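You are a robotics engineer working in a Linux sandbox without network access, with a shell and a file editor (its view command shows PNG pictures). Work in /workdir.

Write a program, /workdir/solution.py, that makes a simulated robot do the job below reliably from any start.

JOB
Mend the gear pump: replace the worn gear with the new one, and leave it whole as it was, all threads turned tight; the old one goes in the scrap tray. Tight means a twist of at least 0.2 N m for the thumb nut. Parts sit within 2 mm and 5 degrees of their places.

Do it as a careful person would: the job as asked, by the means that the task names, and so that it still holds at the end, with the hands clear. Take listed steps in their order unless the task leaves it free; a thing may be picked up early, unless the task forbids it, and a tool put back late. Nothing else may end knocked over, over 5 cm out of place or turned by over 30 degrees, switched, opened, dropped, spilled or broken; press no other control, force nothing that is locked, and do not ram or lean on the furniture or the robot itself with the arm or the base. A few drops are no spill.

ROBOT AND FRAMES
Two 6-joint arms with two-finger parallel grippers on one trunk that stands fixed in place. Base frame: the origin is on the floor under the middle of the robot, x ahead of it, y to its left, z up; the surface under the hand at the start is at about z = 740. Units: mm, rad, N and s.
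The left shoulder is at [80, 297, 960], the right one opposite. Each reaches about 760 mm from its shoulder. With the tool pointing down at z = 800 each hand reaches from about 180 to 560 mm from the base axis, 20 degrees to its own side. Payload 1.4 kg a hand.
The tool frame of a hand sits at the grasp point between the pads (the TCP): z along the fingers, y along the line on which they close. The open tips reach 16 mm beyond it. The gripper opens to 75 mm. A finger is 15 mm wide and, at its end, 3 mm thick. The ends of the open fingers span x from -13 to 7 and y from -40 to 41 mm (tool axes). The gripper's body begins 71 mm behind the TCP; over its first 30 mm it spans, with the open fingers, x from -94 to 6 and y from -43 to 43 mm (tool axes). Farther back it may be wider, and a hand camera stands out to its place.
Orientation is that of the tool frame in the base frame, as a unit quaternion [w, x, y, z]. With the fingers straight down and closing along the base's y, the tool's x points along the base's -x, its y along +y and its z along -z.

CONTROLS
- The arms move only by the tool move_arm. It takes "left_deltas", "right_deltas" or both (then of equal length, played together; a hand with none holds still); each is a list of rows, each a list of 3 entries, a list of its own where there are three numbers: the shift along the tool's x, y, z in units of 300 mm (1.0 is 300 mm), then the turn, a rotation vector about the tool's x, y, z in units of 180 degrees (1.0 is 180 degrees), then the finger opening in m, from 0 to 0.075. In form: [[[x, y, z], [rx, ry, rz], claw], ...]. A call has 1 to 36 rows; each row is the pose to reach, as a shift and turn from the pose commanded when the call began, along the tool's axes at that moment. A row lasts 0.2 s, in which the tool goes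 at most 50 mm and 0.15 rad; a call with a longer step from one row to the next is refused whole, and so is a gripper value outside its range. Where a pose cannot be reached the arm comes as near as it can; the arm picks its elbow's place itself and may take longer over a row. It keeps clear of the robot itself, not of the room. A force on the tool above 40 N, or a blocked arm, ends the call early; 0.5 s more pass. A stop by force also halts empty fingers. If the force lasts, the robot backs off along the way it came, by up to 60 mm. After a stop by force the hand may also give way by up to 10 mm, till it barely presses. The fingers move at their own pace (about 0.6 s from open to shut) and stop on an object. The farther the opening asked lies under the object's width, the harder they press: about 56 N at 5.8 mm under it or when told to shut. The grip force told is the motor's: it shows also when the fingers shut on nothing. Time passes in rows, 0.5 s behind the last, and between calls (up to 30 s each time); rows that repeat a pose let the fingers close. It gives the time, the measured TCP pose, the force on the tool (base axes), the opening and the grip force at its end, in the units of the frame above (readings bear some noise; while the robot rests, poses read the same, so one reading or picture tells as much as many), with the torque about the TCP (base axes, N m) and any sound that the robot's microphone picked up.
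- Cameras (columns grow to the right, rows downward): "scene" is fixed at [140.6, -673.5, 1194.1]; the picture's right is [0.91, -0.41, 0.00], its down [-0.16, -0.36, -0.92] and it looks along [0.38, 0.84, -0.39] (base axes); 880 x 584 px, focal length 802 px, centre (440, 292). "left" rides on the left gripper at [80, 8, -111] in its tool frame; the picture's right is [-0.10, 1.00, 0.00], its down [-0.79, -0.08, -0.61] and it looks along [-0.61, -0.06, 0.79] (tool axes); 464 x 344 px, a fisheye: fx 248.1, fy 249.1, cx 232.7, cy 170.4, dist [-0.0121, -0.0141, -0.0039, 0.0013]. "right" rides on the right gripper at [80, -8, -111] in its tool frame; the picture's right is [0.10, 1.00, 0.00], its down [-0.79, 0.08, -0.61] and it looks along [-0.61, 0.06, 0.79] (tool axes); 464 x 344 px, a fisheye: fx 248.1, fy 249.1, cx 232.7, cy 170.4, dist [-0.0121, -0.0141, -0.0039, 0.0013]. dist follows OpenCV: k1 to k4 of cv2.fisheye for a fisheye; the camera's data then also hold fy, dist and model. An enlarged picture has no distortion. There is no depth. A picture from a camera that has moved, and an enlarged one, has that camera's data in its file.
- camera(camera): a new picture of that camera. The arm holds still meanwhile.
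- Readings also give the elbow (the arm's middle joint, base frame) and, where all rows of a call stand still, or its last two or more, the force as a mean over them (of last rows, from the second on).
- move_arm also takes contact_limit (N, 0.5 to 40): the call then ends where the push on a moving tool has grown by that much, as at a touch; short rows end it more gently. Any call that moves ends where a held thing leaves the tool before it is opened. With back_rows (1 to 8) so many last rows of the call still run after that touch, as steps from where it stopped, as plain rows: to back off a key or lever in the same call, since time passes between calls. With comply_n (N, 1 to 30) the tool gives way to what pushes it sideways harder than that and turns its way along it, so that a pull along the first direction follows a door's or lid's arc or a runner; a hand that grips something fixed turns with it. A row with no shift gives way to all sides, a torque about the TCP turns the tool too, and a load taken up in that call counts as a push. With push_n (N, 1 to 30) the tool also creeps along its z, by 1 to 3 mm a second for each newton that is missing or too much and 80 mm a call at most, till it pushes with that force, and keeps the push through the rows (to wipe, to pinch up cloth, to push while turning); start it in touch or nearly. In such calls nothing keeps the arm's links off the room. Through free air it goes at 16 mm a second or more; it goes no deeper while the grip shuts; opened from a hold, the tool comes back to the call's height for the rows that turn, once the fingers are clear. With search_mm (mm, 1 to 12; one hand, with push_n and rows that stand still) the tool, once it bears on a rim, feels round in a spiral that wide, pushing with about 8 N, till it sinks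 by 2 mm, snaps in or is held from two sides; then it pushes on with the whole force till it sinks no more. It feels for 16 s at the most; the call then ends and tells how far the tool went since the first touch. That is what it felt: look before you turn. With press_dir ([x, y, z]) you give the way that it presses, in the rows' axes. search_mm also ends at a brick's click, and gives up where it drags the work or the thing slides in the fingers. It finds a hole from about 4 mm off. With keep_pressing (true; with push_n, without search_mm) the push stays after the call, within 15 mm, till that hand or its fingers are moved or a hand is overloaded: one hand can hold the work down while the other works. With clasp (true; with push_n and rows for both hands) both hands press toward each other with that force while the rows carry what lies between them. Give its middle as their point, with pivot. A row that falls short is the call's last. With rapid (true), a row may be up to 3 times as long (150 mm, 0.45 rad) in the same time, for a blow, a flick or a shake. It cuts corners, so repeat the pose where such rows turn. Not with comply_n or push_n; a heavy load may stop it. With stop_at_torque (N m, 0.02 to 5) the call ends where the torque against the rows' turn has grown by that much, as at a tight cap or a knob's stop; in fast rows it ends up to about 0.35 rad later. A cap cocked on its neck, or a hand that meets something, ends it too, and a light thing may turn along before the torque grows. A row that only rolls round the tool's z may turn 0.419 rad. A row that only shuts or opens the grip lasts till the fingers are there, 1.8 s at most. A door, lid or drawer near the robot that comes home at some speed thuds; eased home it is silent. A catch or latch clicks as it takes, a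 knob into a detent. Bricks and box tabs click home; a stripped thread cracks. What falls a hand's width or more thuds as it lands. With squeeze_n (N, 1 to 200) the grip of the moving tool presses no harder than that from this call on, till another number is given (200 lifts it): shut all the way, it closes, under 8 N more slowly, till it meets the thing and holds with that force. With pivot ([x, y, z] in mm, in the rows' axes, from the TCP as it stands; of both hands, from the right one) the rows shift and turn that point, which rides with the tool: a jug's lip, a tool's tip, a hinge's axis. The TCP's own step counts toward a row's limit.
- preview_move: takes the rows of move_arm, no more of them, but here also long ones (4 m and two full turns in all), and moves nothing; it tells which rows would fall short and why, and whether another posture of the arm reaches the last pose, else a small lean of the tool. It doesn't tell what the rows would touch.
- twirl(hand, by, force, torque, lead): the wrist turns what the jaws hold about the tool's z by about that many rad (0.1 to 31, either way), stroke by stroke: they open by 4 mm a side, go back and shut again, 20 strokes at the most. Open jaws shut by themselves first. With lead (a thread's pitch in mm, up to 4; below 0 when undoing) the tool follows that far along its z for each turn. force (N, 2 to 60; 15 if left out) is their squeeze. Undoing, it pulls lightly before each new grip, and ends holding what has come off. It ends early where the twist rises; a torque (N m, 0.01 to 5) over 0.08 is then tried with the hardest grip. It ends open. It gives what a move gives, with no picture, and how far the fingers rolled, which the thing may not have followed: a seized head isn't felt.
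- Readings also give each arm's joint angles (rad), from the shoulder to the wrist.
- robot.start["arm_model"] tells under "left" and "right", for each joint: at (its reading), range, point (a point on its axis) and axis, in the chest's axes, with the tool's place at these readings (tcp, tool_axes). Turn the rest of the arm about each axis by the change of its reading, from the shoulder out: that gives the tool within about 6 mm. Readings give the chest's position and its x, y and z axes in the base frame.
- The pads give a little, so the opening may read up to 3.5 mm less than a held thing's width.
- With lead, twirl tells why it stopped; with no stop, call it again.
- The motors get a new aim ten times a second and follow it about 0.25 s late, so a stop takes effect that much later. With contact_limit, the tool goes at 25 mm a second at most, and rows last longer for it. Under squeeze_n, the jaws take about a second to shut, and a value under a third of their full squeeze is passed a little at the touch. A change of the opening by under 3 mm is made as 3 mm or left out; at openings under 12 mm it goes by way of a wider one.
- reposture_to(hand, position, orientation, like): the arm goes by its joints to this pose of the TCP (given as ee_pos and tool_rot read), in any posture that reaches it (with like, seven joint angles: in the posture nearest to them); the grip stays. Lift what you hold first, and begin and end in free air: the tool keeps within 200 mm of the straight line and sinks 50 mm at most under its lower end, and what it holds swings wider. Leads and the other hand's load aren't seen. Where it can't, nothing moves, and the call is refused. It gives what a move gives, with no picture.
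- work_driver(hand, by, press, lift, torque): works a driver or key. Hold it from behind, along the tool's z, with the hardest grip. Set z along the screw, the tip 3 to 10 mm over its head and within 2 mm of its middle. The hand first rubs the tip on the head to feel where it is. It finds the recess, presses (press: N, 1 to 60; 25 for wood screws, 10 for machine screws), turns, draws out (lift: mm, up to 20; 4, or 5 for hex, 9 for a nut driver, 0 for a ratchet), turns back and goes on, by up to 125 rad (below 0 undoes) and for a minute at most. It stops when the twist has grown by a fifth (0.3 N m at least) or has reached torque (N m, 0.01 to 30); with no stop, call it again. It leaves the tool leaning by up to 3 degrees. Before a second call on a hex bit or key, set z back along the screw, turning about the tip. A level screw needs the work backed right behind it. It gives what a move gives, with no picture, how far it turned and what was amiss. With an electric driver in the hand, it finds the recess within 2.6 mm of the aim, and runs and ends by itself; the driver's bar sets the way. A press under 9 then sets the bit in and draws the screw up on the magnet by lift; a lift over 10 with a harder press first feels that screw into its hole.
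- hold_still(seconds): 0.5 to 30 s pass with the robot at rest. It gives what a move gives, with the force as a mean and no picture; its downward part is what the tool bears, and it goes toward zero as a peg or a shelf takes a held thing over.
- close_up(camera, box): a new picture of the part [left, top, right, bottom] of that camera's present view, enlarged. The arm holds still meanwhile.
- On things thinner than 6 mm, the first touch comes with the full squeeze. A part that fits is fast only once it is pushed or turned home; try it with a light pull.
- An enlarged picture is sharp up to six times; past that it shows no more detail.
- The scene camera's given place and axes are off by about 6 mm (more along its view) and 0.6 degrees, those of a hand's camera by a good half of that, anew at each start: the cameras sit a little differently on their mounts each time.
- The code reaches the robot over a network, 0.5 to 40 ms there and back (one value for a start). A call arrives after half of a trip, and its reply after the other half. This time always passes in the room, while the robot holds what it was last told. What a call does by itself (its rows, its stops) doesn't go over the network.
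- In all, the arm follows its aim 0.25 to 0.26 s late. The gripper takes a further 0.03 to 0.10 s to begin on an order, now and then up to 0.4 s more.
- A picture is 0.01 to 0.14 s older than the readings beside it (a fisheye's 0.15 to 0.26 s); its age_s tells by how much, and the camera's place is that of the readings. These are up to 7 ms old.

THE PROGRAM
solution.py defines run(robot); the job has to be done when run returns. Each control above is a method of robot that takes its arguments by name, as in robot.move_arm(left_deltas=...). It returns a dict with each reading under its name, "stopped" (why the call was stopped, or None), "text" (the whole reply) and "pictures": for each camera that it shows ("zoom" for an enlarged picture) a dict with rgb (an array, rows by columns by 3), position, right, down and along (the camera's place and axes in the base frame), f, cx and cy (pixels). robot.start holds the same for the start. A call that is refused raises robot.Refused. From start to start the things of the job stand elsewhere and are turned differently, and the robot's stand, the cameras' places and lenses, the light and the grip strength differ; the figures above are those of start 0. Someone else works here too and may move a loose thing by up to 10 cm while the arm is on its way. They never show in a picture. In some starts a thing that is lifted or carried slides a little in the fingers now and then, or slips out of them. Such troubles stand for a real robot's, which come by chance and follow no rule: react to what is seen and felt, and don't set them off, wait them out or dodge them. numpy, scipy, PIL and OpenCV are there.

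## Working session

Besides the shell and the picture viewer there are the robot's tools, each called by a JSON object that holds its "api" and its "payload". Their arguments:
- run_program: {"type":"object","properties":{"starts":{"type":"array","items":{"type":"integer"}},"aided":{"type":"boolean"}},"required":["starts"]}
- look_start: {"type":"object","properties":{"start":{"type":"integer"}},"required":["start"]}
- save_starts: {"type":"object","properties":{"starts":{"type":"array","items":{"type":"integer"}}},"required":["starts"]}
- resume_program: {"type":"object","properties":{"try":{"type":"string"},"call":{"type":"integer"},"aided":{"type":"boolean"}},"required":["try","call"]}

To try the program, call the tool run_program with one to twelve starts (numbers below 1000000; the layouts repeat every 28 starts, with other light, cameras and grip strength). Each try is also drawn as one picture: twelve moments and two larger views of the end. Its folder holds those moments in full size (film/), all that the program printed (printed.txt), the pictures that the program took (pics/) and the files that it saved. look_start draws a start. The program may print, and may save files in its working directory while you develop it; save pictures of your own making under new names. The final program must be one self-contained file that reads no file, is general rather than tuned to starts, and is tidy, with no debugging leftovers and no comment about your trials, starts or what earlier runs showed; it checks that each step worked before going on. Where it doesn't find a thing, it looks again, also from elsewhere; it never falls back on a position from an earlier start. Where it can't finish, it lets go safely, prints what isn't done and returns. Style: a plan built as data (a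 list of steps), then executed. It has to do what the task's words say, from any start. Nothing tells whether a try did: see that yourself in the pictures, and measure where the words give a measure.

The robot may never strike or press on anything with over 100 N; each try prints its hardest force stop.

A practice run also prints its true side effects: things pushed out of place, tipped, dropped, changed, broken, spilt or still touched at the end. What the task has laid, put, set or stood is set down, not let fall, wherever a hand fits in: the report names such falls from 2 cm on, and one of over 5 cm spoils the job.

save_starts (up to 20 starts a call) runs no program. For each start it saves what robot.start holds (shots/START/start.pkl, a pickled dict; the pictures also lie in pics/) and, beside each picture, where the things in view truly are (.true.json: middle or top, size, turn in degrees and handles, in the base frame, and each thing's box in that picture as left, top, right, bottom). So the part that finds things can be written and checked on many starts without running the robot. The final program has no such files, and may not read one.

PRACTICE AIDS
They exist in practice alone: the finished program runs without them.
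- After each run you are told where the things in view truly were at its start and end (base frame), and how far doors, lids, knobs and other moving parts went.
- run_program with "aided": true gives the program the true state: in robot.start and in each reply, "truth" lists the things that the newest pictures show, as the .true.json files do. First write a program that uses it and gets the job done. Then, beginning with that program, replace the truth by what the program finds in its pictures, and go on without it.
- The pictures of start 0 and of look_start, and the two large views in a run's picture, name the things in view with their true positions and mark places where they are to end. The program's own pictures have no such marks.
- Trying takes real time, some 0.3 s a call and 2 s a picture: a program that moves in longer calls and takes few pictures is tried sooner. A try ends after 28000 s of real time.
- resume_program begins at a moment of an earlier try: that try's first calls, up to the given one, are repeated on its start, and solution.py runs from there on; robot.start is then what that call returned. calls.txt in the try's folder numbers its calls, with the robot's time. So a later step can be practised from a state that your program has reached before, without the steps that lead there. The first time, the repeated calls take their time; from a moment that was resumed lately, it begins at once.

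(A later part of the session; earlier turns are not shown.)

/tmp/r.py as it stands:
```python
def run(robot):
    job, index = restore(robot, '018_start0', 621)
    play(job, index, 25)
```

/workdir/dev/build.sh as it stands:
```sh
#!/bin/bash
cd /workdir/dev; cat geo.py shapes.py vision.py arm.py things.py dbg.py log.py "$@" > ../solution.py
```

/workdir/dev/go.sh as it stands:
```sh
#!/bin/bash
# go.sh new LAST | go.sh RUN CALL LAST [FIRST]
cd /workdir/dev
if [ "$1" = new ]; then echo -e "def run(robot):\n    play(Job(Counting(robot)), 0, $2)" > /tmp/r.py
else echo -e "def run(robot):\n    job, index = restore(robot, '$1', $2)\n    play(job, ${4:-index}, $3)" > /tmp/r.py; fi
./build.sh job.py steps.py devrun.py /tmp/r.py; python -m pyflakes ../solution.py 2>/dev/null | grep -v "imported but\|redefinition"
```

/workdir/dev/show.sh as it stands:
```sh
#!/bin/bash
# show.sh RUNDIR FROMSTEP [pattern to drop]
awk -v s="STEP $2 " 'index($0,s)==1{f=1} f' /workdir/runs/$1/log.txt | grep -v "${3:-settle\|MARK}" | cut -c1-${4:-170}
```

{"api": "resume_program", "payload": {"try": "018_start0", "call": 621}}

```text
start 0: the program ran to its end; ended at 1953 s after 396 calls; force stops 0; side effects: none; picture: runs/022_start0/film.png
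truly, at the start (base frame, mm): new gear middle [500.0, 56.0, 768.0], turned -120.0 degrees; beige wear plate middle [438.0, 230.0, 786.0], turned -90.0 degrees; pump cover middle [438.0, 230.0, 801.0], turned -90.0 degrees; thumb nut middle [411.0, 276.0, 810.0], turned -90.0 degrees; thumb nut middle [465.0, 276.0, 810.0], turned -90.0 degrees; thumb nut middle [411.0, 184.0, 810.0], turned -90.0 degrees; thumb nut middle [465.0, 184.0, 810.0], turned -90.0 degrees; scrap top [538.0, -150.0, 744.0], turned -90.0 degrees; gear holder middle [418.0, 10.0, 749.0], turned -90.0 degrees; scrap tray middle [538.0, -150.0, 754.0], turned -90.0 degrees; leaflet middle [685.0, 147.0, 873.0], turned -90.0 degrees
truly, at the end (base frame, mm): beige wear plate middle [438.0, 230.0, 786.0], turned -90.0 degrees; pump cover middle [438.0, 230.0, 801.0], turned -90.0 degrees; thumb nut middle [411.0, 276.0, 810.0], turned -105.0 degrees; thumb nut middle [465.0, 276.0, 810.0], turned -105.0 degrees; thumb nut middle [411.0, 184.0, 810.0], turned -88.0 degrees; thumb nut middle [465.0, 184.0, 810.0], turned -103.0 degrees; worn gear middle [538.0, -150.0, 772.0], turned -136.0 degrees; scrap top [538.0, -150.0, 744.0], turned -90.0 degrees; green lead middle [359.0, -488.0, 743.0]; green plug middle [477.0, -462.0, 747.0], turned -90.0 degrees; green plug middle [477.0, -514.0, 747.0], turned -90.0 degrees; yellow plug middle [474.0, -566.0, 747.0], turned -90.0 degrees; scrap tray middle [538.0, -150.0, 754.0], turned -90.0 degrees
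```

```bash
cd /workdir/dev; grep -v "settle\|sight\|held\|closed\|look" ../runs/022_start0/log.txt | cut -c1-130 | awk '/STEP 17/{s=1} /STEP 20/{s=0} !s || /STOP|TROUBLE|pull/'
```

```text
STEP 16 screw on thumb nut 1 call 621 t 0
  direct thumb nut cost 0.67 [30.02 15.  ]
  lifted [-4.2 -1.4 10.8  0.   0.8 -0.1] [ 0.6  0.8 -1.3]
  line up [ -2.5  -3.  -23.   -1.    1.6  -0. ]
  line up [  0.4   0.3 -15.1   0.    0.1   0. ]
  slide stalls 0 push 0.0 height 13.7 [-0.  -0.5  0.6  0.1 -0.2 -0.1] [0.8 0.7 0.4]
  slide stalls 0 push 0.0 height 12.9 [-0.1 -0.2  1.2  0.1 -0.2 -0.1] [-0.6  0.2 -0.7]
  slide stalls 0 push 0.0 height 11.6 [-0.5 -0.5  0.7 -0.1  0.  -0. ] [-2.5  1.  -0.5]
  slide stalls 0 push 0.0 height 11.4 [-0.3 -0.5  1.8 -0.1  0.  -0. ] [-1.5  0.4  0.7]
  slide stalls 1 push 0.5 height 9.9 [ 0.  -0.4  0.5 -0.   0.   0.1] [-0.1 -0.8 -0.2]
  slide stalls 1 push 0.5 height 7.9 [ 0.7 -0.4 -0.  -0.1  0.1  0.1] [0.5 0.2 0.6]
  slide stalls 1 push 0.5 height 7.0 [ 0.4 -0.8  1.  -0.3  0.1  0.1] [ 1.2 -0.3  1.6]
  pull rose 0.8
  stroke z 62.8 tool 829.3 [-0.9 -1.1 -2.1 -0.4  0.1  0.5] [-5.2  0.6  0.3] [-0.06 -0.07  0.04] 0
  stroke z 62.2 tool 829.3 [-0.5 -1.3 -1.5 -0.5  0.1  0.2] [-5.5 -0.1 -0.1] [-0.07 -0.09  0.  ] 0
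  stroke z 61.6 tool 829.1 [-0.4 -1.3 -1.1 -0.4 -0.2  0.5] [4.2 0.2 2.3] [-0.16  0.01  0.02] 0
  stroke z 60.9 tool 827.7 [-0.5  0.1 -1.9 -0.6 -0.1  0.4] [-7.5 -0.5  2.2] [-0.01 -0.04  0.04] 0
  stroke z 60.3 tool 827.0 [-0.8 -1.2 -2.  -0.6 -0.   0.4] [-3.1  0.6  1.1] [-0.19 -0.07  0.08] 0
  stroke z 59.7 tool 826.9 [-0.3 -0.3 -1.5 -0.4 -0.2  0.7] [-0.3 -0.9  1.1] [0.   0.43 0.02] 0
  stroke z 59.1 tool 826.7 [-0.7 -0.8 -1.1 -0.5  0.1  0.2] [-2.8  0.7  2.3] [-0.06 -0.25  0.03] 0
  stroke z 58.5 tool 824.8 [-0.4 -0.1 -2.4 -0.3 -0.   0.2] [-2.7  0.3  0. ] [-0.08 -0.31  0.01] 0
   STOP left stopped in row 28 (left hand): the torque grew by the amount asked; the commanded pose is now the measured one
  stroke z 57.9 tool 825.8 [0. 0. 0. 0. 0. 0.] [1.7 0.6 1.6] [-0.02 -0.23 -0.11] 1
MARK call 696 t 1264.6 next step 17
  pull rose 1.1
   STOP left stopped in row 28 (left hand): the torque grew by the amount asked; the commanded pose is now the measured one
  pull rose 0.7
   STOP left stopped in row 22 (left hand): the torque grew by the amount asked; the commanded pose is now the measured one
  pull rose 0.8
   STOP left stopped in row 21 (left hand): the torque grew by the amount asked; the commanded pose is now the measured one
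STEP 20 tighten thumb nut 1 call 954 t 1887.8
  twist 9 0.35 lag 2.3 [-0.12 -0.13  0.3 ] [-3.8 -0.4  2.1] 24.6
  twist 13 0.45 lag 2.9 [0.22 0.05 0.41] [ 1.6 -1.6  2.3] 24.6
  twist 16 0.53 lag 3.3 [-0.06 -0.01  0.47] [-1.  -0.9  1.1] 24.6
MARK call 969 t 1903.8 next step 21
STEP 21 tighten thumb nut 3 call 969 t 1903.8
  twist 9 0.36 lag 2.4 [-0.1  -0.06  0.3 ] [-0.3  1.  -0.1] 24.8
  twist 13 0.43 lag 2.7 [0.03 0.02 0.39] [-3.8  2.   0.6] 24.8
  twist 16 0.47 lag 3.0 [-0.2   0.05  0.41] [-0.9  0.5  0.2] 24.8
  twist 19 0.49 lag 3.1 [0.21 0.05 0.43] [ 1.3 -2.1  0.9] 24.8
MARK call 983 t 1917.7 next step 22
STEP 22 tighten thumb nut 2 call 983 t 1917.7
  twist 9 0.39 lag 2.5 [0.15 0.18 0.34] [ 0.3 -1.2  1.1] 24.6
  twist 13 0.47 lag 3.0 [-0.02  0.01  0.41] [ 0.8 -2.1  1.4] 24.6
  twist 16 0.51 lag 3.2 [-0.05  0.03  0.46] [ 1.6 -1.5  1.4] 24.6
MARK call 998 t 1931.8 next step 23
STEP 23 tighten thumb nut 4 call 998 t 1931.8
  twist 9 0.25 lag 1.5 [0.05 0.05 0.24] [ 2.7 -1.4  2.8] 24.4
  twist 14 0.32 lag 2.1 [-0.01 -0.03  0.28] [ 1.4 -0.1  1.1] 24.4
  twist 17 0.42 lag 2.6 [ 0.02 -0.03  0.39] [ 1.7 -2.1  1.1] 24.2
  twist 21 0.45 lag 2.8 [-0.05  0.    0.41] [ 1.8 -1.5  0.9] 24.1
  twist 24 0.50 lag 3.1 [0.02 0.02 0.47] [ 1.3 -1.3  0.1] 24.2
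  twist 27 0.56 lag 3.6 [0.06 0.01 0.49] [-0.1 -2.   0. ] 24.2
MARK call 1015 t 1948.6 next step 24
STEP 24 take the hands clear call 1015 t 1948.6
MARK call 1017 t 1953.2 next step 25
```

```bash
cd /workdir/dev; ./go.sh new 25
```

```text
(no output)
```

{"api": "run_program", "payload": {"starts": [1,2,3,10,11,18,24,25]}}

```text
start 1: the program ran to its end; ended at 1992 s after 1070 calls; force stops 0; side effects: none; picture: runs/023_start1/film.png
truly, at the start (base frame, mm): new gear middle [437.0, 202.0, 768.0], turned -20.0 degrees; beige wear plate middle [538.0, 230.0, 786.0], turned -90.0 degrees; pump cover middle [538.0, 230.0, 801.0], turned -90.0 degrees; thumb nut middle [511.0, 276.0, 810.0], turned -90.0 degrees; thumb nut middle [565.0, 276.0, 810.0], turned -90.0 degrees; thumb nut middle [511.0, 184.0, 810.0], turned -90.0 degrees; thumb nut middle [565.0, 184.0, 810.0], turned -90.0 degrees; scrap top [638.0, -150.0, 744.0], turned -90.0 degrees; gear holder middle [518.0, 10.0, 749.0], turned -90.0 degrees
truly, at the end (base frame, mm): new gear middle [538.0, 212.0, 778.0], turned -15.0 degrees; beige wear plate middle [538.0, 229.0, 786.0], turned -90.0 degrees; pump cover middle [538.0, 230.0, 801.0], turned -90.0 degrees; thumb nut middle [511.0, 276.0, 810.0], turned -106.0 degrees; thumb nut middle [565.0, 276.0, 810.0], turned -94.0 degrees; thumb nut middle [511.0, 184.0, 810.0], turned -78.0 degrees; thumb nut middle [565.0, 184.0, 810.0], turned -44.0 degrees; green lead middle [459.0, -488.0, 743.0]; green plug middle [577.0, -462.0, 747.0], turned -90.0 degrees; green plug middle [577.0, -514.0, 747.0], turned -90.0 degrees; yellow plug middle [574.0, -566.0, 747.0], turned -90.0 degrees
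TROUBLE 12 the worn gear was not seen where it had been

start 2: the program ran to its end; ended at 2085 s after 1117 calls; force stops 0; side effects: none; picture: runs/023_start2/film.png
truly, at the start (base frame, mm): new gear middle [591.0, 17.0, 768.0], turned 73.0 degrees; beige wear plate middle [538.0, 180.0, 786.0], turned -90.0 degrees; pump cover middle [538.0, 180.0, 801.0], turned -90.0 degrees; thumb nut middle [511.0, 226.0, 810.0], turned -90.0 degrees; thumb nut middle [565.0, 226.0, 810.0], turned -90.0 degrees; thumb nut middle [511.0, 134.0, 810.0], turned -90.0 degrees; thumb nut middle [565.0, 134.0, 810.0], turned -90.0 degrees; scrap top [638.0, -200.0, 744.0], turned -90.0 degrees; gear holder middle [518.0, -40.0, 749.0], turned -90.0 degrees
truly, at the end (base frame, mm): beige wear plate middle [538.0, 180.0, 786.0], turned -90.0 degrees; pump cover middle [538.0, 180.0, 801.0], turned -91.0 degrees; thumb nut middle [511.0, 226.0, 810.0], turned 152.0 degrees; thumb nut middle [565.0, 226.0, 810.0], turned 7.0 degrees; thumb nut middle [511.0, 134.0, 810.0], turned -85.0 degrees; thumb nut middle [565.0, 134.0, 810.0], turned -48.0 degrees; worn gear middle [640.0, -202.0, 772.0], turned -121.0 degrees; scrap top [638.0, -200.0, 744.0], turned -90.0 degrees; green lead middle [458.0, -538.0, 743.0]; green plug middle [577.0, -512.0, 747.0], turned -90.0 degrees; green plug middle [577.0, -564.0, 747.0], turned -90.0 degrees; yellow plug middle [574.0, -616.0, 747.0], turned -90.0 degrees
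TROUBLE 8 the cover slipped out of the fingers
TROUBLE 19 the thumb nut slipped out of the fingers

start 3: the program ran to its end; ended at 1923 s after 995 calls; force stops 0; side effects: none; picture: runs/023_start3/film.png
truly, at the start (base frame, mm): new gear middle [341.0, 135.0, 768.0], turned -134.0 degrees; beige wear plate middle [488.0, 230.0, 786.0], turned -90.0 degrees; pump cover middle [488.0, 230.0, 801.0], turned -90.0 degrees; thumb nut middle [461.0, 276.0, 810.0], turned -90.0 degrees; thumb nut middle [515.0, 276.0, 810.0], turned -90.0 degrees; thumb nut middle [461.0, 184.0, 810.0], turned -90.0 degrees; thumb nut middle [515.0, 184.0, 810.0], turned -90.0 degrees; scrap top [570.0, 57.0, 744.0], turned 98.0 degrees; gear holder middle [468.0, 10.0, 749.0], turned -90.0 degrees; scrap tray middle [570.0, 57.0, 754.0], turned 98.0 degrees
truly, at the end (base frame, mm): new gear middle [488.0, 212.0, 778.0], turned -135.0 degrees; beige wear plate middle [488.0, 230.0, 786.0], turned -90.0 degrees; pump cover middle [488.0, 230.0, 801.0], turned -90.0 degrees; thumb nut middle [461.0, 276.0, 810.0], turned -110.0 degrees; thumb nut middle [515.0, 276.0, 810.0], turned -105.0 degrees; thumb nut middle [461.0, 184.0, 810.0], turned -106.0 degrees; thumb nut middle [515.0, 184.0, 810.0], turned -101.0 degrees; worn gear middle [569.0, 56.0, 772.0], turned -110.0 degrees; scrap top [570.0, 57.0, 744.0], turned 98.0 degrees; green lead middle [409.0, -488.0, 743.0]; green plug middle [527.0, -462.0, 747.0], turned -90.0 degrees; green plug middle [527.0, -514.0, 747.0], turned -90.0 degrees; yellow plug middle [524.0, -566.0, 747.0], turned -90.0 degrees

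start 10: the program ran to its end; ended at 2219 s after 1203 calls; force stops 0; side effects: none; picture: runs/023_start10/film.png
truly, at the start (base frame, mm): new gear middle [525.0, -28.0, 759.0], turned 147.0 degrees; beige wear plate middle [538.0, 180.0, 786.0], turned -90.0 degrees; pump cover middle [538.0, 180.0, 801.0], turned -90.0 degrees; thumb nut middle [511.0, 226.0, 810.0], turned -90.0 degrees; thumb nut middle [565.0, 226.0, 810.0], turned -90.0 degrees; thumb nut middle [511.0, 134.0, 810.0], turned -90.0 degrees; thumb nut middle [565.0, 134.0, 810.0], turned -90.0 degrees; scrap top [638.0, -200.0, 744.0], turned -90.0 degrees; gear holder middle [443.0, -11.0, 749.0], turned -92.0 degrees
truly, at the end (base frame, mm): new gear middle [538.0, 162.0, 778.0], turned -75.0 degrees; beige wear plate middle [538.0, 180.0, 786.0], turned -90.0 degrees; pump cover middle [538.0, 181.0, 801.0], turned -90.0 degrees; thumb nut middle [511.0, 226.0, 810.0], turned -115.0 degrees; thumb nut middle [565.0, 226.0, 810.0], turned -38.0 degrees; thumb nut middle [511.0, 134.0, 810.0], turned -96.0 degrees; thumb nut middle [565.0, 134.0, 810.0], turned -95.0 degrees; worn gear middle [637.0, -204.0, 772.0], turned -124.0 degrees; scrap top [638.0, -200.0, 744.0], turned -90.0 degrees; green lead middle [459.0, -538.0, 743.0]; green plug middle [577.0, -512.0, 747.0], turned -90.0 degrees; green plug middle [577.0, -564.0, 747.0], turned -90.0 degrees; yellow plug middle [574.0, -616.0, 747.0], turned -90.0 degrees
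TROUBLE 9 the wear plate did not come up

start 11: the program ran to its end; ended at 2053 s after 1101 calls; force stops 0; side effects: none; picture: runs/023_start11/film.png
truly, at the start (base frame, mm): new gear middle [639.0, 52.0, 768.0], turned 165.0 degrees; beige wear plate middle [538.0, 230.0, 786.0], turned -90.0 degrees; pump cover middle [538.0, 230.0, 801.0], turned -90.0 degrees; thumb nut middle [511.0, 276.0, 810.0], turned -90.0 degrees; thumb nut middle [565.0, 276.0, 810.0], turned -90.0 degrees; thumb nut middle [511.0, 184.0, 810.0], turned -90.0 degrees; thumb nut middle [565.0, 184.0, 810.0], turned -90.0 degrees; scrap top [638.0, -150.0, 744.0], turned -90.0 degrees; gear holder middle [518.0, 10.0, 749.0], turned -90.0 degrees
truly, at the end (base frame, mm): new gear middle [538.0, 212.0, 778.0], turned 166.0 degrees; beige wear plate middle [538.0, 230.0, 786.0], turned -90.0 degrees; pump cover middle [538.0, 230.0, 801.0], turned -90.0 degrees; thumb nut middle [511.0, 276.0, 810.0], turned -103.0 degrees; thumb nut middle [565.0, 276.0, 810.0], turned 14.0 degrees; thumb nut middle [511.0, 184.0, 810.0], turned -84.0 degrees; thumb nut middle [565.0, 184.0, 810.0], turned -51.0 degrees; worn gear middle [639.0, -152.0, 772.0], turned -122.0 degrees; scrap top [638.0, -150.0, 744.0], turned -90.0 degrees; green lead middle [459.0, -488.0, 743.0]; green plug middle [577.0, -462.0, 747.0], turned -90.0 degrees; green plug middle [577.0, -514.0, 747.0], turned -90.0 degrees; yellow plug middle [574.0, -566.0, 747.0], turned -90.0 degrees

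start 18: the program ran to its end; ended at 2252 s after 1286 calls; force stops 0; side effects: none; picture: runs/023_start18/film.png
truly, at the start (base frame, mm): new gear middle [612.0, -96.0, 759.0], turned -142.0 degrees; beige wear plate middle [538.0, 130.0, 786.0], turned -90.0 degrees; pump cover middle [538.0, 130.0, 801.0], turned -90.0 degrees; thumb nut middle [511.0, 176.0, 810.0], turned -90.0 degrees; thumb nut middle [565.0, 176.0, 810.0], turned -90.0 degrees; thumb nut middle [511.0, 84.0, 810.0], turned -90.0 degrees; thumb nut middle [565.0, 84.0, 810.0], turned -90.0 degrees; scrap top [638.0, -250.0, 744.0], turned -90.0 degrees; gear holder middle [528.0, -96.0, 749.0], turned -79.0 degrees
truly, at the end (base frame, mm): new gear middle [538.0, 112.0, 778.0], turned -45.0 degrees; beige wear plate middle [538.0, 130.0, 786.0], turned -90.0 degrees; pump cover middle [538.0, 129.0, 801.0], turned -90.0 degrees; thumb nut middle [511.0, 176.0, 810.0], turned -89.0 degrees; thumb nut middle [565.0, 176.0, 810.0], turned -46.0 degrees; thumb nut middle [511.0, 84.0, 810.0], turned -97.0 degrees; thumb nut middle [565.0, 84.0, 810.0], turned -111.0 degrees; worn gear middle [640.0, -253.0, 772.0], turned -135.0 degrees; scrap top [638.0, -250.0, 744.0], turned -90.0 degrees; green lead middle [458.0, -588.0, 743.0]; green plug middle [577.0, -562.0, 747.0], turned -90.0 degrees; gear holder middle [528.0, -96.0, 749.0], turned -79.0 degrees

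start 24: the program ran to its end; ended at 1981 s after 994 calls; force stops 0; side effects: none; picture: runs/023_start24/film.png
truly, at the start (base frame, mm): new gear middle [337.0, 111.0, 765.0], turned -163.0 degrees; beige wear plate middle [488.0, 180.0, 786.0], turned -90.0 degrees; pump cover middle [488.0, 180.0, 801.0], turned -90.0 degrees; thumb nut middle [461.0, 226.0, 810.0], turned -90.0 degrees; thumb nut middle [515.0, 226.0, 810.0], turned -90.0 degrees; thumb nut middle [461.0, 134.0, 810.0], turned -90.0 degrees; thumb nut middle [515.0, 134.0, 810.0], turned -90.0 degrees; scrap top [588.0, -200.0, 744.0], turned -90.0 degrees; gear holder middle [350.0, -11.0, 749.0], turned -90.0 degrees; scrap tray middle [588.0, -200.0, 754.0], turned -90.0 degrees; leaflet middle [700.0, 115.0, 873.0], turned -107.0 degrees
truly, at the end (base frame, mm): beige wear plate middle [488.0, 180.0, 786.0], turned -90.0 degrees; pump cover middle [488.0, 180.0, 801.0], turned -90.0 degrees; thumb nut middle [461.0, 226.0, 810.0], turned -87.0 degrees; thumb nut middle [515.0, 226.0, 810.0], turned -95.0 degrees; thumb nut middle [461.0, 134.0, 810.0], turned -99.0 degrees; thumb nut middle [515.0, 134.0, 810.0], turned -86.0 degrees; worn gear middle [589.0, -199.0, 772.0], turned -104.0 degrees; scrap top [588.0, -200.0, 744.0], turned -90.0 degrees; green lead middle [408.0, -538.0, 743.0]; green plug middle [527.0, -512.0, 747.0], turned -90.0 degrees; green plug middle [527.0, -564.0, 747.0], turned -90.0 degrees; yellow plug middle [524.0, -616.0, 747.0], turned -90.0 degrees; scrap tray middle [588.0, -200.0, 754.0], turned -90.0 degrees; gear holder middle [350.0, -11.0, 749.0], turned -90.0 degrees
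TROUBLE 17 the thumb nut was not seen where it had been

start 25: the program ran to its end; ended at 2229 s after 1192 calls; force stops 0; side effects: none; picture: runs/023_start25/film.png
truly, at the start (base frame, mm): new gear middle [597.0, -161.0, 768.0], turned -21.0 degrees; beige wear plate middle [488.0, 130.0, 786.0], turned -90.0 degrees; pump cover middle [488.0, 130.0, 801.0], turned -90.0 degrees; thumb nut middle [461.0, 176.0, 810.0], turned -90.0 degrees; thumb nut middle [515.0, 176.0, 810.0], turned -90.0 degrees; thumb nut middle [461.0, 84.0, 810.0], turned -90.0 degrees; thumb nut middle [515.0, 84.0, 810.0], turned -90.0 degrees; scrap top [576.0, -47.0, 744.0], turned -88.0 degrees; gear holder middle [468.0, -90.0, 749.0], turned -90.0 degrees; scrap tray middle [576.0, -47.0, 754.0], turned -88.0 degrees
truly, at the end (base frame, mm): 
TROUBLE 5 the fingers missed the thumb nut
TROUBLE 17 the thumb nut slipped out of the fingers
TROUBLE 17 the thumb nut slipped out of the fingers
TROUBLE 17 neither arm can bring the thumb nut to its place
TROUBLE 17 neither arm can bring the thumb nut to its place
```

```bash
cd /workdir/runs; for d in 023_*; do echo == $d; grep "TROUBLE\|STOP.*\(force\|left the\|blocked\|approached\)" $d/log.txt | cut -c1-200; tail -1 $d/log.txt | cut -c1-100; done
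```

```text
== 023_start1
TROUBLE the worn gear was not seen where it had been
MARK call 1070 t 1992.2 next step 25
== 023_start10
TROUBLE the wear plate did not come up
MARK call 1203 t 2219.4 next step 25
== 023_start11
MARK call 1101 t 2053.4 next step 25
== 023_start18
MARK call 1286 t 2252.3 next step 25
== 023_start2
   STOP left left hand out of reach, approached as far as the arm can: row 3 (row 3: joint 4 at its end (1 is at the shoulder); short by 6.0 mm and 0.0 rad)
   STOP left stopped in row 5 (left hand): the held thing left the tool; the commanded pose is now the measured one
TROUBLE the cover slipped out of the fingers
   STOP left left hand out of reach, approached as far as the arm can: row 1 (row 1: joint 4 at its end (1 is at the shoulder); short by 4.0 mm and 0.035 rad)
   STOP left stopped in row 5 (left hand): the held thing left the tool; the commanded pose is now the measured one
TROUBLE the thumb nut slipped out of the fingers
MARK call 1117 t 2085.5 next step 25
== 023_start24
TROUBLE the thumb nut was not seen where it had been
MARK call 994 t 1980.6 next step 25
== 023_start25
TROUBLE the fingers missed the thumb nut
   STOP left stopped in row 5 (left hand): the held thing left the tool; the commanded pose is now the measured one
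TROUBLE the thumb nut slipped out of the fingers
   STOP left stopped in row 7 (left hand): the held thing left the tool; the commanded pose is now the measured one
TROUBLE the thumb nut slipped out of the fingers
TROUBLE neither arm can bring the thumb nut to its place
TROUBLE neither arm can bring the thumb nut to its place
TROUBLE neither arm can bring the thumb nut to its place
== 023_start3
MARK call 995 t 1923.4 next step 25
```

```bash
cd /workdir/dev; ./show.sh 023_start25 17 "settle\|MARK" 170 | head -70; ./show.sh 023_start25 5 "MARK" 170 | head -30
```

```text
STEP 17 screw on thumb nut 3 call 730 t 1359.0
  direct thumb nut cost 0.85 [15.01 15.  ]
  look thumb nut True 0.82 137/135 at [471.68 332.38 740.25] tilt 1 yaw 118
  look thumb nut True 0.80 142/142 at [471.98 331.96 739.84] tilt 1 yaw 116
  closed on thumb nut w 24.9 F [1.3 0.  2.3] [ 0.04  0.01 -0.02]
  lifted [-2.4 -0.9  8.   0.   0.8 -0.1] [-0.1 -0.9 -2.4]
   STOP left stopped in row 5 (left hand): the held thing left the tool; the commanded pose is now the measured one
TROUBLE the thumb nut slipped out of the fingers
  look thumb nut True 0.75 152/152 at [540.14 331.68 749.64] tilt 71 yaw 116
  direct thumb nut cost inf [0. 0.]
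  relay by left to [432. 380. 740.] 0 cost 3.78 [-64.69  40.  ] goal pitch -31.0
  look thumb nut True 0.82 113/113 at [545.12 335.87 746.21] tilt 68 yaw 114
  look thumb nut True 0.85 90/91 at [544.52 335.54 746.  ] tilt 69 yaw 113
  closed on thumb nut w 24.1 F [-0.5 -0.8  0.9] [ 0.01 -0.01  0.02]
  lifted [-2.4 -0.9  8.2 -0.2  0.7  0. ] [-0.6  0.2 -1.6]
  held thumb nut 0.85 72 moved [ 0.4  0.  -0.4  0.2 -1.8  0.4] tilt 2.4 w 24.1
  down [ 1.3  0.1  2.8  0.2 -0.3  0. ] [-0.4  0.3  1.9]
  look thumb nut True 0.82 130/129 at [432.72 383.44 741.13] tilt 0 yaw 116
  direct thumb nut cost 0.82 [15.01 15.  ]
  look thumb nut True 0.83 135/135 at [433.5  383.13 740.15] tilt 1 yaw 116
  look thumb nut True 0.80 143/141 at [433.61 382.88 739.87] tilt 1 yaw 116
  closed on thumb nut w 24.9 F [-0.5 -0.2  0.2] [-0.03 -0.08 -0.04]
  lifted [-1.3 -0.3 12.4  0.1  0.4  0. ] [-0.1  0.3 -2.6]
   STOP left stopped in row 7 (left hand): the held thing left the tool; the commanded pose is now the measured one
TROUBLE the thumb nut slipped out of the fingers
  look thumb nut True 0.68 147/138 at [424.33 536.8  769.74] tilt 179 yaw 71
  direct thumb nut cost inf [0. 0.]
  relay by left to [440. 288. 740.] 180 cost 0.71 [30.02 15.  ] goal pitch 14.0
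  look thumb nut True 0.76 146/138 at [424.07 540.54 767.95] tilt 178 yaw 75
  look thumb nut True 0.78 150/132 at [424.91 540.72 767.15] tilt 179 yaw 167
  closed on thumb nut w 14.8 F [-0.5 -0.7  1.1] [ 0.06 -0.05  0.01]
  lifted [-2.8 -2.3  9.6 -0.2  0.6 -0. ] [-0.2 -1.2 -1.8]
  held thumb nut 0.84 98 moved [-0.2 -0.   1.5  0.1 -0.3  0.3] tilt 179.7 w 14.8
  down [-0.4  0.9 -0.7  0.2  0.1  0.1] [-1.  -0.1  2.1]
  look thumb nut True 0.78 130/129 at [438.08 288.88 766.26] tilt 180 yaw -59
  direct thumb nut cost inf [0. 0.]
  relay by left to [440. 288. 740.] 180 cost 0.67 [ 0. 10.] goal pitch 10.0
  look thumb nut True 0.74 144/136 at [438.21 289.47 765.36] tilt 180 yaw -142
  look thumb nut True 0.77 149/140 at [438.05 290.26 764.85] tilt 179 yaw -67
  closed on thumb nut w 14.8 F [1.5 0.2 1.8] [-0.01  0.02 -0.02]
  lifted [-3.2  1.4 10.6 -0.   0.7  0.2] [ 3.7  0.1 -2.4]
  held thumb nut 0.86 91 moved [-0.6 -0.1  1.3 -0.4  0.3  0.4] tilt 179.6 w 14.8
  down [-0.5  1.  -0.3  0.   0.1 -0. ] [-1.3  0.1  0.6]
  look thumb nut True 0.79 129/130 at [438.66 288.96 765.96] tilt 180 yaw -37
  direct thumb nut cost inf [0. 0.]
  relay by left to [440. 288. 740.] 180 cost 0.67 [ 0. 10.] goal pitch 10.0
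  look thumb nut True 0.75 148/148 at [438.84 289.64 765.25] tilt 180 yaw -151
  look thumb nut True 0.78 138/140 at [438.4  289.63 764.83] tilt 179 yaw -52
  closed on thumb nut w 14.8 F [-1.5  0.3 -0.1] [-0.02  0.    0.01]
  lifted [-0.8 -0.3 15.3 -0.  -0.  -0. ] [-0.2 -0.3 -2.1]
  held thumb nut 0.86 94 moved [-0.4 -0.1  0.9 -0.7  0.5  0.5] tilt 179.4 w 14.8
  down [-0.6  0.3 -0.4  0.  -0.1  0.1] [-1.1  1.6  1.5]
  look thumb nut True 0.79 129/130 at [438.49 289.22 766.28] tilt 180 yaw 52
  direct thumb nut cost inf [0. 0.]
  relay by left to [440. 288. 740.] 180 cost 0.67 [ 0. 10.] goal pitch 10.0
  look thumb nut True 0.74 141/149 at [438.65 289.63 765.72] tilt 179 yaw 3
  look thumb nut True 0.77 149/141 at [438.76 288.76 764.78] tilt 179 yaw -59
  closed on thumb nut w 14.8 F [-0.7 -0.7  0.2] [ 0.03  0.06 -0.02]
  lifted [-2.7  0.9 10.2 -0.   0.6  0.1] [-1.1 -1.  -1.4]
  held thumb nut 0.87 94 moved [-0.4 -0.1  1.3 -0.7  0.4  0.4] tilt 179.5 w 14.8
  down [-0.4  0.4 -0.4 -0.  -0.2 -0.1] [0.  0.4 2.5]
  look thumb nut True 0.79 130/130 at [438.81 287.29 766.25] tilt 180 yaw 16
  direct thumb nut cost inf [0. 0.]
  relay by left to [440. 288. 740.] 180 cost 0.67 [ 0. 10.] goal pitch 10.0
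  look thumb nut True 0.73 149/142 at [438.47 287.34 765.6 ] tilt 179 yaw -31
  look thumb nut True 0.77 146/140 at [438.87 287.41 764.77] tilt 179 yaw -73
  closed on thumb nut w 14.8 F [-1.7  0.6  0.4] [-0.02 -0.06 -0.07]
  lifted [-3.3 -0.1 10.8 -0.   0.7 -0. ] [ 0.   1.2 -1.6]
  held thumb nut 0.86 89 moved [-0.5 -0.1  1.2 -0.6  0.1  0.5] tilt 179.5 w 14.8
  down [-0.8  0.2 -0.4  0.1  0.  -0.1] [ 0.5 -0.6  2.4]
STEP 5 take off thumb nut 2 call 138 t 273.6
sweep [  30.  -104.4   55.6]
  sight 0.57 1001 corr [-2.3 -0.6 -1.7  0.1  0.2 -0.4]
    settle 0 True [ 0.2 -0.7  1.  -0.1  0.2  0.3] trim [ 1.  -0.9 -1.5  0.1 -0.1 -0.2]
    settle 4 True [ 0.1 -1.2  1.   0.1 -0.4 -0.3] trim [ 0.2 -1.7  2.6 -0.5  0.1 -0.1]
  closed on thumb nut w 24.3 F [-2.5 -0.3  0.7] [-0.11 -0.22  0.05]
  stroke z 58.4 rose 1.6 [-0.9  2.5  0.6 -0.   0.7 -0.3] [10.9 -5.4 -0.1] [0.22 0.42 0.02]
  closed on thumb nut w 0.0 F [-0.1 -0.3  2.7] [0.04 0.05 0.01]
TROUBLE the fingers missed the thumb nut
sweep [ 25.   -99.54  50.46]
  sight 0.60 949 corr [-0.7 -0.2 -0.5  0.2  0.  -0.3]
    settle 2 True [-1.3  1.2 -0.6  0.2  0.3  0. ] trim [ 0.2 -0.4 -1.7  0.1 -0.   0.1]
    settle 3 True [-0.3 -1.5  0.6 -0.1 -0.2 -0.2] trim [ 0.1 -0.6 -1.9  0.   0.3 -0.1]
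  closed on thumb nut w 24.5 F [ 1.9 -0.3  0.4] [ 0.06  0.09 -0.03]
  stroke z 58.9 rose 0.9 [-2.8  0.6 -0.5 -0.2  1.  -0.4] [-3.3  1.7  1.1] [ 0.04  0.17 -0.05]
  closed on thumb nut w 24.3 F [ 1.9 -0.5  1.1] [0.11 0.11 0.02]
  stroke z 59.3 rose 1.0 [-1.6  2.6  2.4  0.3  0.4 -0.7] [-0.3  0.2  1.1] [ 0.18  0.31 -0.04]
  closed on thumb nut w 24.1 F [-0.5  0.   1.3] [0.19 0.3  0.  ]
  stroke z 59.7 rose 0.9 [-1.4  2.4  2.4  0.3  0.5 -0.5] [-0.4  0.   1.2] [0.05 0.1  0.02]
  closed on thumb nut w 24.1 F [-2.4 -0.6 -0.4] [ 0.01 -0.06  0.  ]
  stroke z 60.1 rose 1.1 [-1.4  2.3  1.3  0.4  0.8 -0.4] [ 7.6 -2.7  1.8] [-0.03  0.24 -0.04]
  closed on thumb nut w 24.1 F [-2.7  1.6 -0.5] [-0.01 -0.12 -0.02]
  stroke z 60.5 rose 1.1 [-1.7  2.5  2.2  0.5  0.5 -0.3] [-2.4  3.   0.1] [-0.02  0.17 -0.03]
  closed on thumb nut w 24.1 F [ 1.2 -1.   2.3] [ 0.07 -0.06 -0.01]
  stroke z 60.9 rose 0.9 [-0.9  2.9  1.   0.5  0.5 -0. ] [-5.8  3.5 -0.9] [-0.03 -0.08 -0.01]
  closed on thumb nut w 24.1 F [ 0.3 -1.   2.5] [0.07 0.   0.04]
  stroke z 61.4 rose 1.1 [-1.2  3.3  4.5  0.7  0.1 -0.5] [-1.1  1.4  1.4] [ 0.03 -0.01 -0.06]
  closed on thumb nut w 24.1 F [-0.9 -1.2  2. ] [ 0.05 -0.05 -0.01]
  stroke z 61.8 rose 1.3 [-1.2  2.8  4.4  0.7 -0.  -0.8] [-1.   1.3 -2.5] [ 0.16  0.25 -0.08]
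  closed on thumb nut w 24.1 F [ 5.2 -0.9  2.6] [ 0.06  0.06 -0.06]
```

View /workdir/runs/023_start25/film.png

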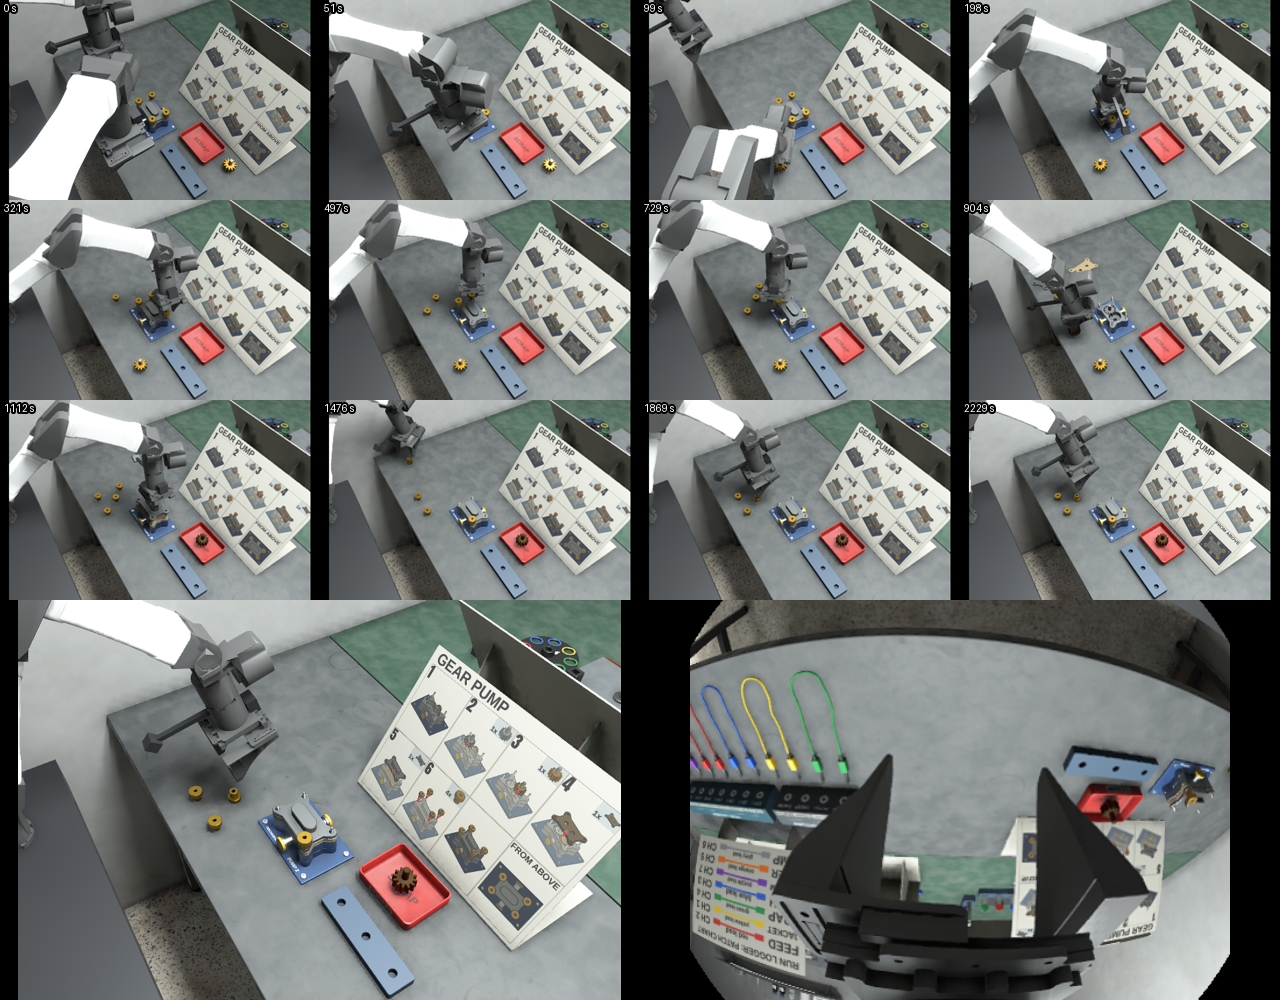

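```bash
cd /workdir/dev; ./show.sh 023_start2 8 "MARK" 170 | awk '/STEP 9/{exit} {print}'; ./show.sh 023_start2 19 "MARK\|settle\|slide\|stroke\|closed" 170 | awk '/STEP 20/{exit} {print}' | head -24
```

```text
STEP 8 take off the cover call 335 t 782.0
  way 1.7543203862860068 [-89.27  15.  ] [416. 524. 740.]
  sight 0.66 755 corr [-0.4  0.2 -0.8 -0.   0.2  0. ]
    settle 0 True [-1.   0.2 -2.6  0.3  0.2 -0.2] trim [-1.4  0.1  4.6 -0.2  0.4 -0.1]
  sight 0.64 767 corr [-0.4  0.2  0.1  0.1  0.1 -0.1]
    settle 0 True [-0.3  0.1 -3.4  0.1  0.2 -0.2] trim [-1.4  0.1  4.6 -0.2  0.4 -0.1]
    settle 1 True [-0.7  0.3 -0.5  0.1  0.1 -0.1] trim [-1.8  0.2  1.8 -0.1  0.5 -0.2]
  closed on cover w 25.8 F [-6.7  2.1  0.1] [-0.08 -0.11  0.07]
   STOP left stopped in row 5 (left hand): the held thing left the tool; the commanded pose is now the measured one
TROUBLE the cover slipped out of the fingers
  way 1.5807133741999206 [-89.21  20.  ] [416. 524. 740.]
  sight 0.67 771 corr [ 0.3 -1.7 -0.  -0.3 -0.  -0. ]
    settle 0 True [ 2.3  0.1  0.8 -0.  -0.9  0.3] trim [-1.8  0.2  1.8 -0.1  0.5 -0.2]
  sight 0.63 735 corr [-0.8 -0.1  0.   0.1  0.1 -0. ]
    settle 1 True [-0.8  0.2 -1.4  0.1 -0.1  0.1] trim [ 0.7  0.3  1.5 -0.2 -0.2  0.1]
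    settle 1 True [-0.1 -0.3 -0.2 -0.   0.3  0. ] trim [-1.   0.6 -2.9 -0.1  0.2  0.1]
  closed on cover w 25.8 F [ 2.2 -1.4  0.4] [ 0.15  0.28 -0.01]
  lifted [-0.2 -0.3  9.9  0.   0.2 -0. ] [-1.  -0.3 -5.9]
    settle 1 True [ 0.8 -0.2  2.   0.1 -0.4  0.2] trim [ 0.4  0.6  2.6 -0.1 -0.2  0. ]
  held cover 0.66 254 moved [-0.6  0.   1.4  0.7 -0.5  0.1] tilt 1.1 w 25.8
    settle 1 True [ 0.2 -0.7 -1.7  0.1 -0.3 -0.2] trim [ 0.6  0.4 -0.7  0.3 -0.2  0.2]
  down [-0.   0.5 -0.   0.3 -0.1  0.2] [0.6 0.8 2.9]
STEP 19 screw on thumb nut 4 call 924 t 1759.2
  direct thumb nut cost 0.64 [30.02 15.  ]
  look thumb nut True 0.82 141/140 at [383.91 422.79 741.17] tilt 0 yaw 128
  look thumb nut True 0.82 144/143 at [383.56 422.96 740.88] tilt 1 yaw 127
  lifted [-2.7 -0.6 10.9 -0.2  0.7  0.2] [-0.2 -0.2 -1.5]
   STOP left stopped in row 5 (left hand): the held thing left the tool; the commanded pose is now the measured one
TROUBLE the thumb nut slipped out of the fingers
  look thumb nut True 0.75 147/147 at [415.92 345.43 751.11] tilt 71 yaw 111
  direct thumb nut cost inf [0. 0.]
  relay by left to [464. 332. 740.] 0 cost 3.67 [112.64 -30.  ] goal pitch 41.0
  look thumb nut True 0.77 159/159 at [419.02 347.2  749.3 ] tilt 70 yaw 111
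  look thumb nut True 0.79 159/159 at [418.89 346.92 749.54] tilt 69 yaw 112
  lifted [-1.7 -1.  11.5 -0.5  0.5 -0. ] [ 0.4  0.3 -1. ]
  held thumb nut 0.78 124 moved [-0.2  0.   3.3 -0.  -3.1 -0. ] tilt 2.0 w 24.2
  down [-1.9 -1.5 -1.1 -0.3  0.4 -0.2] [-1.4  0.2  0.2]
  look thumb nut True 0.83 132/131 at [460.34 330.3  741.41] tilt 1 yaw 7
  direct thumb nut cost 0.63 [-0. 15.]
  look thumb nut True 0.82 137/137 at [460.48 329.93 740.41] tilt 1 yaw 8
  look thumb nut True 0.80 142/142 at [460.58 329.82 739.94] tilt 1 yaw 8
  lifted [-2.3 -0.3 11.4 -0.1  0.6 -0.1] [-4.2  0.9 -1.5]
  sight 0.67 582 corr [ 0.3 -0.6  1.3  0.1 -0.3  0. ]
  held thumb nut 0.79 111 moved [-0.1 -0.   0.4 -0.  -0.4 -0.4] tilt 1.1 w 24.6
  line up [ -3.3  -0.8 -30.2  -0.2   1.1   0. ]
  sight 0.64 658 corr [-0.3 -0.8 -0.2 -0.  -0.  -0.1]
```

```bash
cd /workdir/dev; ./show.sh 023_start10 9 "MARK" 170 | awk '/STEP 10/{exit} {print}'; ./show.sh 023_start1 12 "MARK\|settle" 170 | awk '/STEP 13/{exit} {print}' | head -30;  ./show.sh 023_start24 17 "MARK\|settle" 170 | head -12
```

```text
STEP 9 take off the wear plate call 471 t 940.6
  way 2.201148031025272 [-90.36  20.  ] [564. 508. 740.]
  sight 0.68 668 corr [ 0.3  1.3  0.   0.2 -0.1 -0. ]
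    settle 2 True [-0.5 -0.1  3.3 -0.2  0.  -0. ] trim [ 0.1 -1.2 -1.2 -0.1 -0.1 -0.2]
  sight 0.65 697 corr [ 0.1  0.3  0.   0.  -0.   0.1]
    settle 0 True [ 0.1  0.3  2.6 -0.2 -0.  -0.1] trim [ 0.1 -1.2 -1.2 -0.1 -0.1 -0.2]
    settle 5 False [ 2.7 -0.5  3.   0.1 -0.4  0. ] trim [ 0.6  0.7  2.7 -0.  -0.4 -0. ]
  closed on wear plate w 55.8 F [-7.4  1.5  0.4] [-0.14 -1.18  0.23]
  lifted [-0.8 -0.2  0.8  0.1  0.3 -0.1] [-5.   0.4 -4.9]
TROUBLE the wear plate did not come up
  way 2.1962014896501034 [-90.47  25.  ] [564. 508. 740.]
  sight 0.67 658 corr [-0.8 -2.3 -0.3 -0.2  0.1 -0.2]
    settle 1 True [ 0.1  0.7 -0.5  0.   0.1  0.1] trim [-1.   1.5 -2.3  0.1  0.1  0. ]
  sight 0.64 688 corr [ 0.4  0.5  0.5  0.  -0.1  0. ]
    settle 0 True [-1.1  0.1 -1.9 -0.   0.3 -0. ] trim [-1.   1.5 -2.3  0.1  0.1  0. ]
    settle 1 True [ 0.2 -0.1  0.3  0.   0.  -0.3] trim [-1.5  1.9 -3.5  0.1  0.4  0.2]
  closed on wear plate w 54.7 F [ 4.  -0.1  2.5] [ 0.12  0.13 -0.01]
  lifted [-0.4  0.4  7.8  0.   0.2  0. ] [-0.2  1.1 -1.2]
    settle 1 True [ 0.3 -0.6  0.6  0.1 -0.1 -0.1] trim [ 0.1  1.4  2.  -0.  -0.1  0.2]
  held wear plate 0.77 289 moved [-0.4  0.1  0.1 -0.1 -0.1  0.3] tilt 0.8 w 54.7
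    settle 1 True [ 1.7  0.3  1.1  0.1 -0.2  0. ] trim [-0.9  0.5 -3.4 -0.2  0.3  0.1]
  down [-0.5  1.2  1.6  0.  -0.1 -0. ] [4.  1.6 3.3]
STEP 12 put the worn gear in the scrap tray call 375 t 825.7
  look scrap tray True 0.65 331/331 at [ 642.92 -152.35  746.92] tilt 1 yaw 88
  sight 0.77 331 corr [-2.3  0.1 -4.4 -0.2  1.3 -0.2]
  sight 0.64 353 corr [-2.  -0.7  2.2 -0.1  0.5  2.9]
  sight 0.65 356 corr [-2.5  0.8  0.8 -0.2  0.4 -1.1]
  direct worn gear cost 1.98 [30.02 35.  ]
  look worn gear False 0.08 282/282 at [374.87 -28.7  742.96] tilt 1 yaw 165
  look worn gear False 0.32 291/294 at [426.82 -75.26 741.83] tilt 34 yaw -1
TROUBLE the worn gear was not seen where it had been
  look worn gear True 0.68 271/269 at [ 442.73 -132.03  743.12] tilt 36 yaw 103
  direct worn gear cost inf [0. 0.]
  relay by right to [ 448. -152.  740.] 0 cost 1.83 [113.33 -10.  ] goal pitch 26.0
  look worn gear True 0.57 286/285 at [ 443.65 -131.81  741.91] tilt 36 yaw 102
  look worn gear True 0.61 279/278 at [ 443.91 -132.27  741.49] tilt 36 yaw 102
  closed on worn gear w 11.0 F [-1.2  0.  -0.1] [-0.04  0.04 -0.03]
  lifted [-0.2 -0.9 12.3 -0.1  0.1 -0. ] [ 0.1  0.4 -3.3]
  held worn gear 0.63 232 moved [  3.3  -0.6  -0.6  -7.    1.4 -16.6] tilt 2.0 w 11.0
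  down [-1.2 -0.5 -1.6 -0.1  0.5  0.1] [0.8 0.6 3.1]
  look worn gear True 0.65 281/280 at [ 445.14 -152.45  739.98] tilt 1 yaw 33
  direct worn gear cost 1.99 [15.01 35.  ]
  look worn gear True 0.71 277/278 at [ 447.55 -150.81  738.15] tilt 2 yaw 33
  look worn gear True 0.71 278/277 at [ 447.33 -150.95  738.04] tilt 1 yaw 33
  closed on worn gear w 11.0 F [-0.2 -0.3  0.7] [-0.01  0.    0.03]
  lifted [-4.5 -1.9  8.7 -0.6  1.4 -0.1] [ 0.1  0.5 -3.7]
  sight 0.66 302 corr [ 1.1  0.5 -1.  -0.4 -0.6  1.1]
  held worn gear 0.63 227 moved [ 1.  -0.3 -1.  -1.6  1.4 -1.9] tilt 1.2 w 11.0
  down [-2.3 -0.5 -1.  -0.1  0.4  0. ] [4.7 1.6 2. ]
  look worn gear True 0.67 279/278 at [ 634.12 -146.76  743.55] tilt 2 yaw 35
STEP 17 screw on thumb nut 3 call 689 t 1313.7
  direct thumb nut cost 0.79 [-15.01  15.  ]
  look thumb nut False 0.21 139/137 at [366.48 225.83 741.85] tilt 1 yaw 115
  look thumb nut False 0.24 121/121 at [358.99 217.83 753.81] tilt 90 yaw 28
TROUBLE the thumb nut was not seen where it had been
  look thumb nut True 0.74 137/136 at [380.77 205.64 739.93] tilt 3 yaw 2
  direct thumb nut cost 0.77 [-0. 15.]
  look thumb nut True 0.81 144/139 at [383.27 203.98 739.87] tilt 1 yaw 3
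  look thumb nut True 0.80 144/143 at [383.7  203.79 739.69] tilt 1 yaw 3
  closed on thumb nut w 24.6 F [ 0.7 -0.3  0.6] [0.01 0.06 0.02]
  lifted [-2.9  0.3 11.9  0.1  0.7  0.2] [ 0.4  0.6 -2.3]
  sight 0.62 890 corr [ 0.4 -2.6 -0.1 -0.1 -0.1 -0.1]
```

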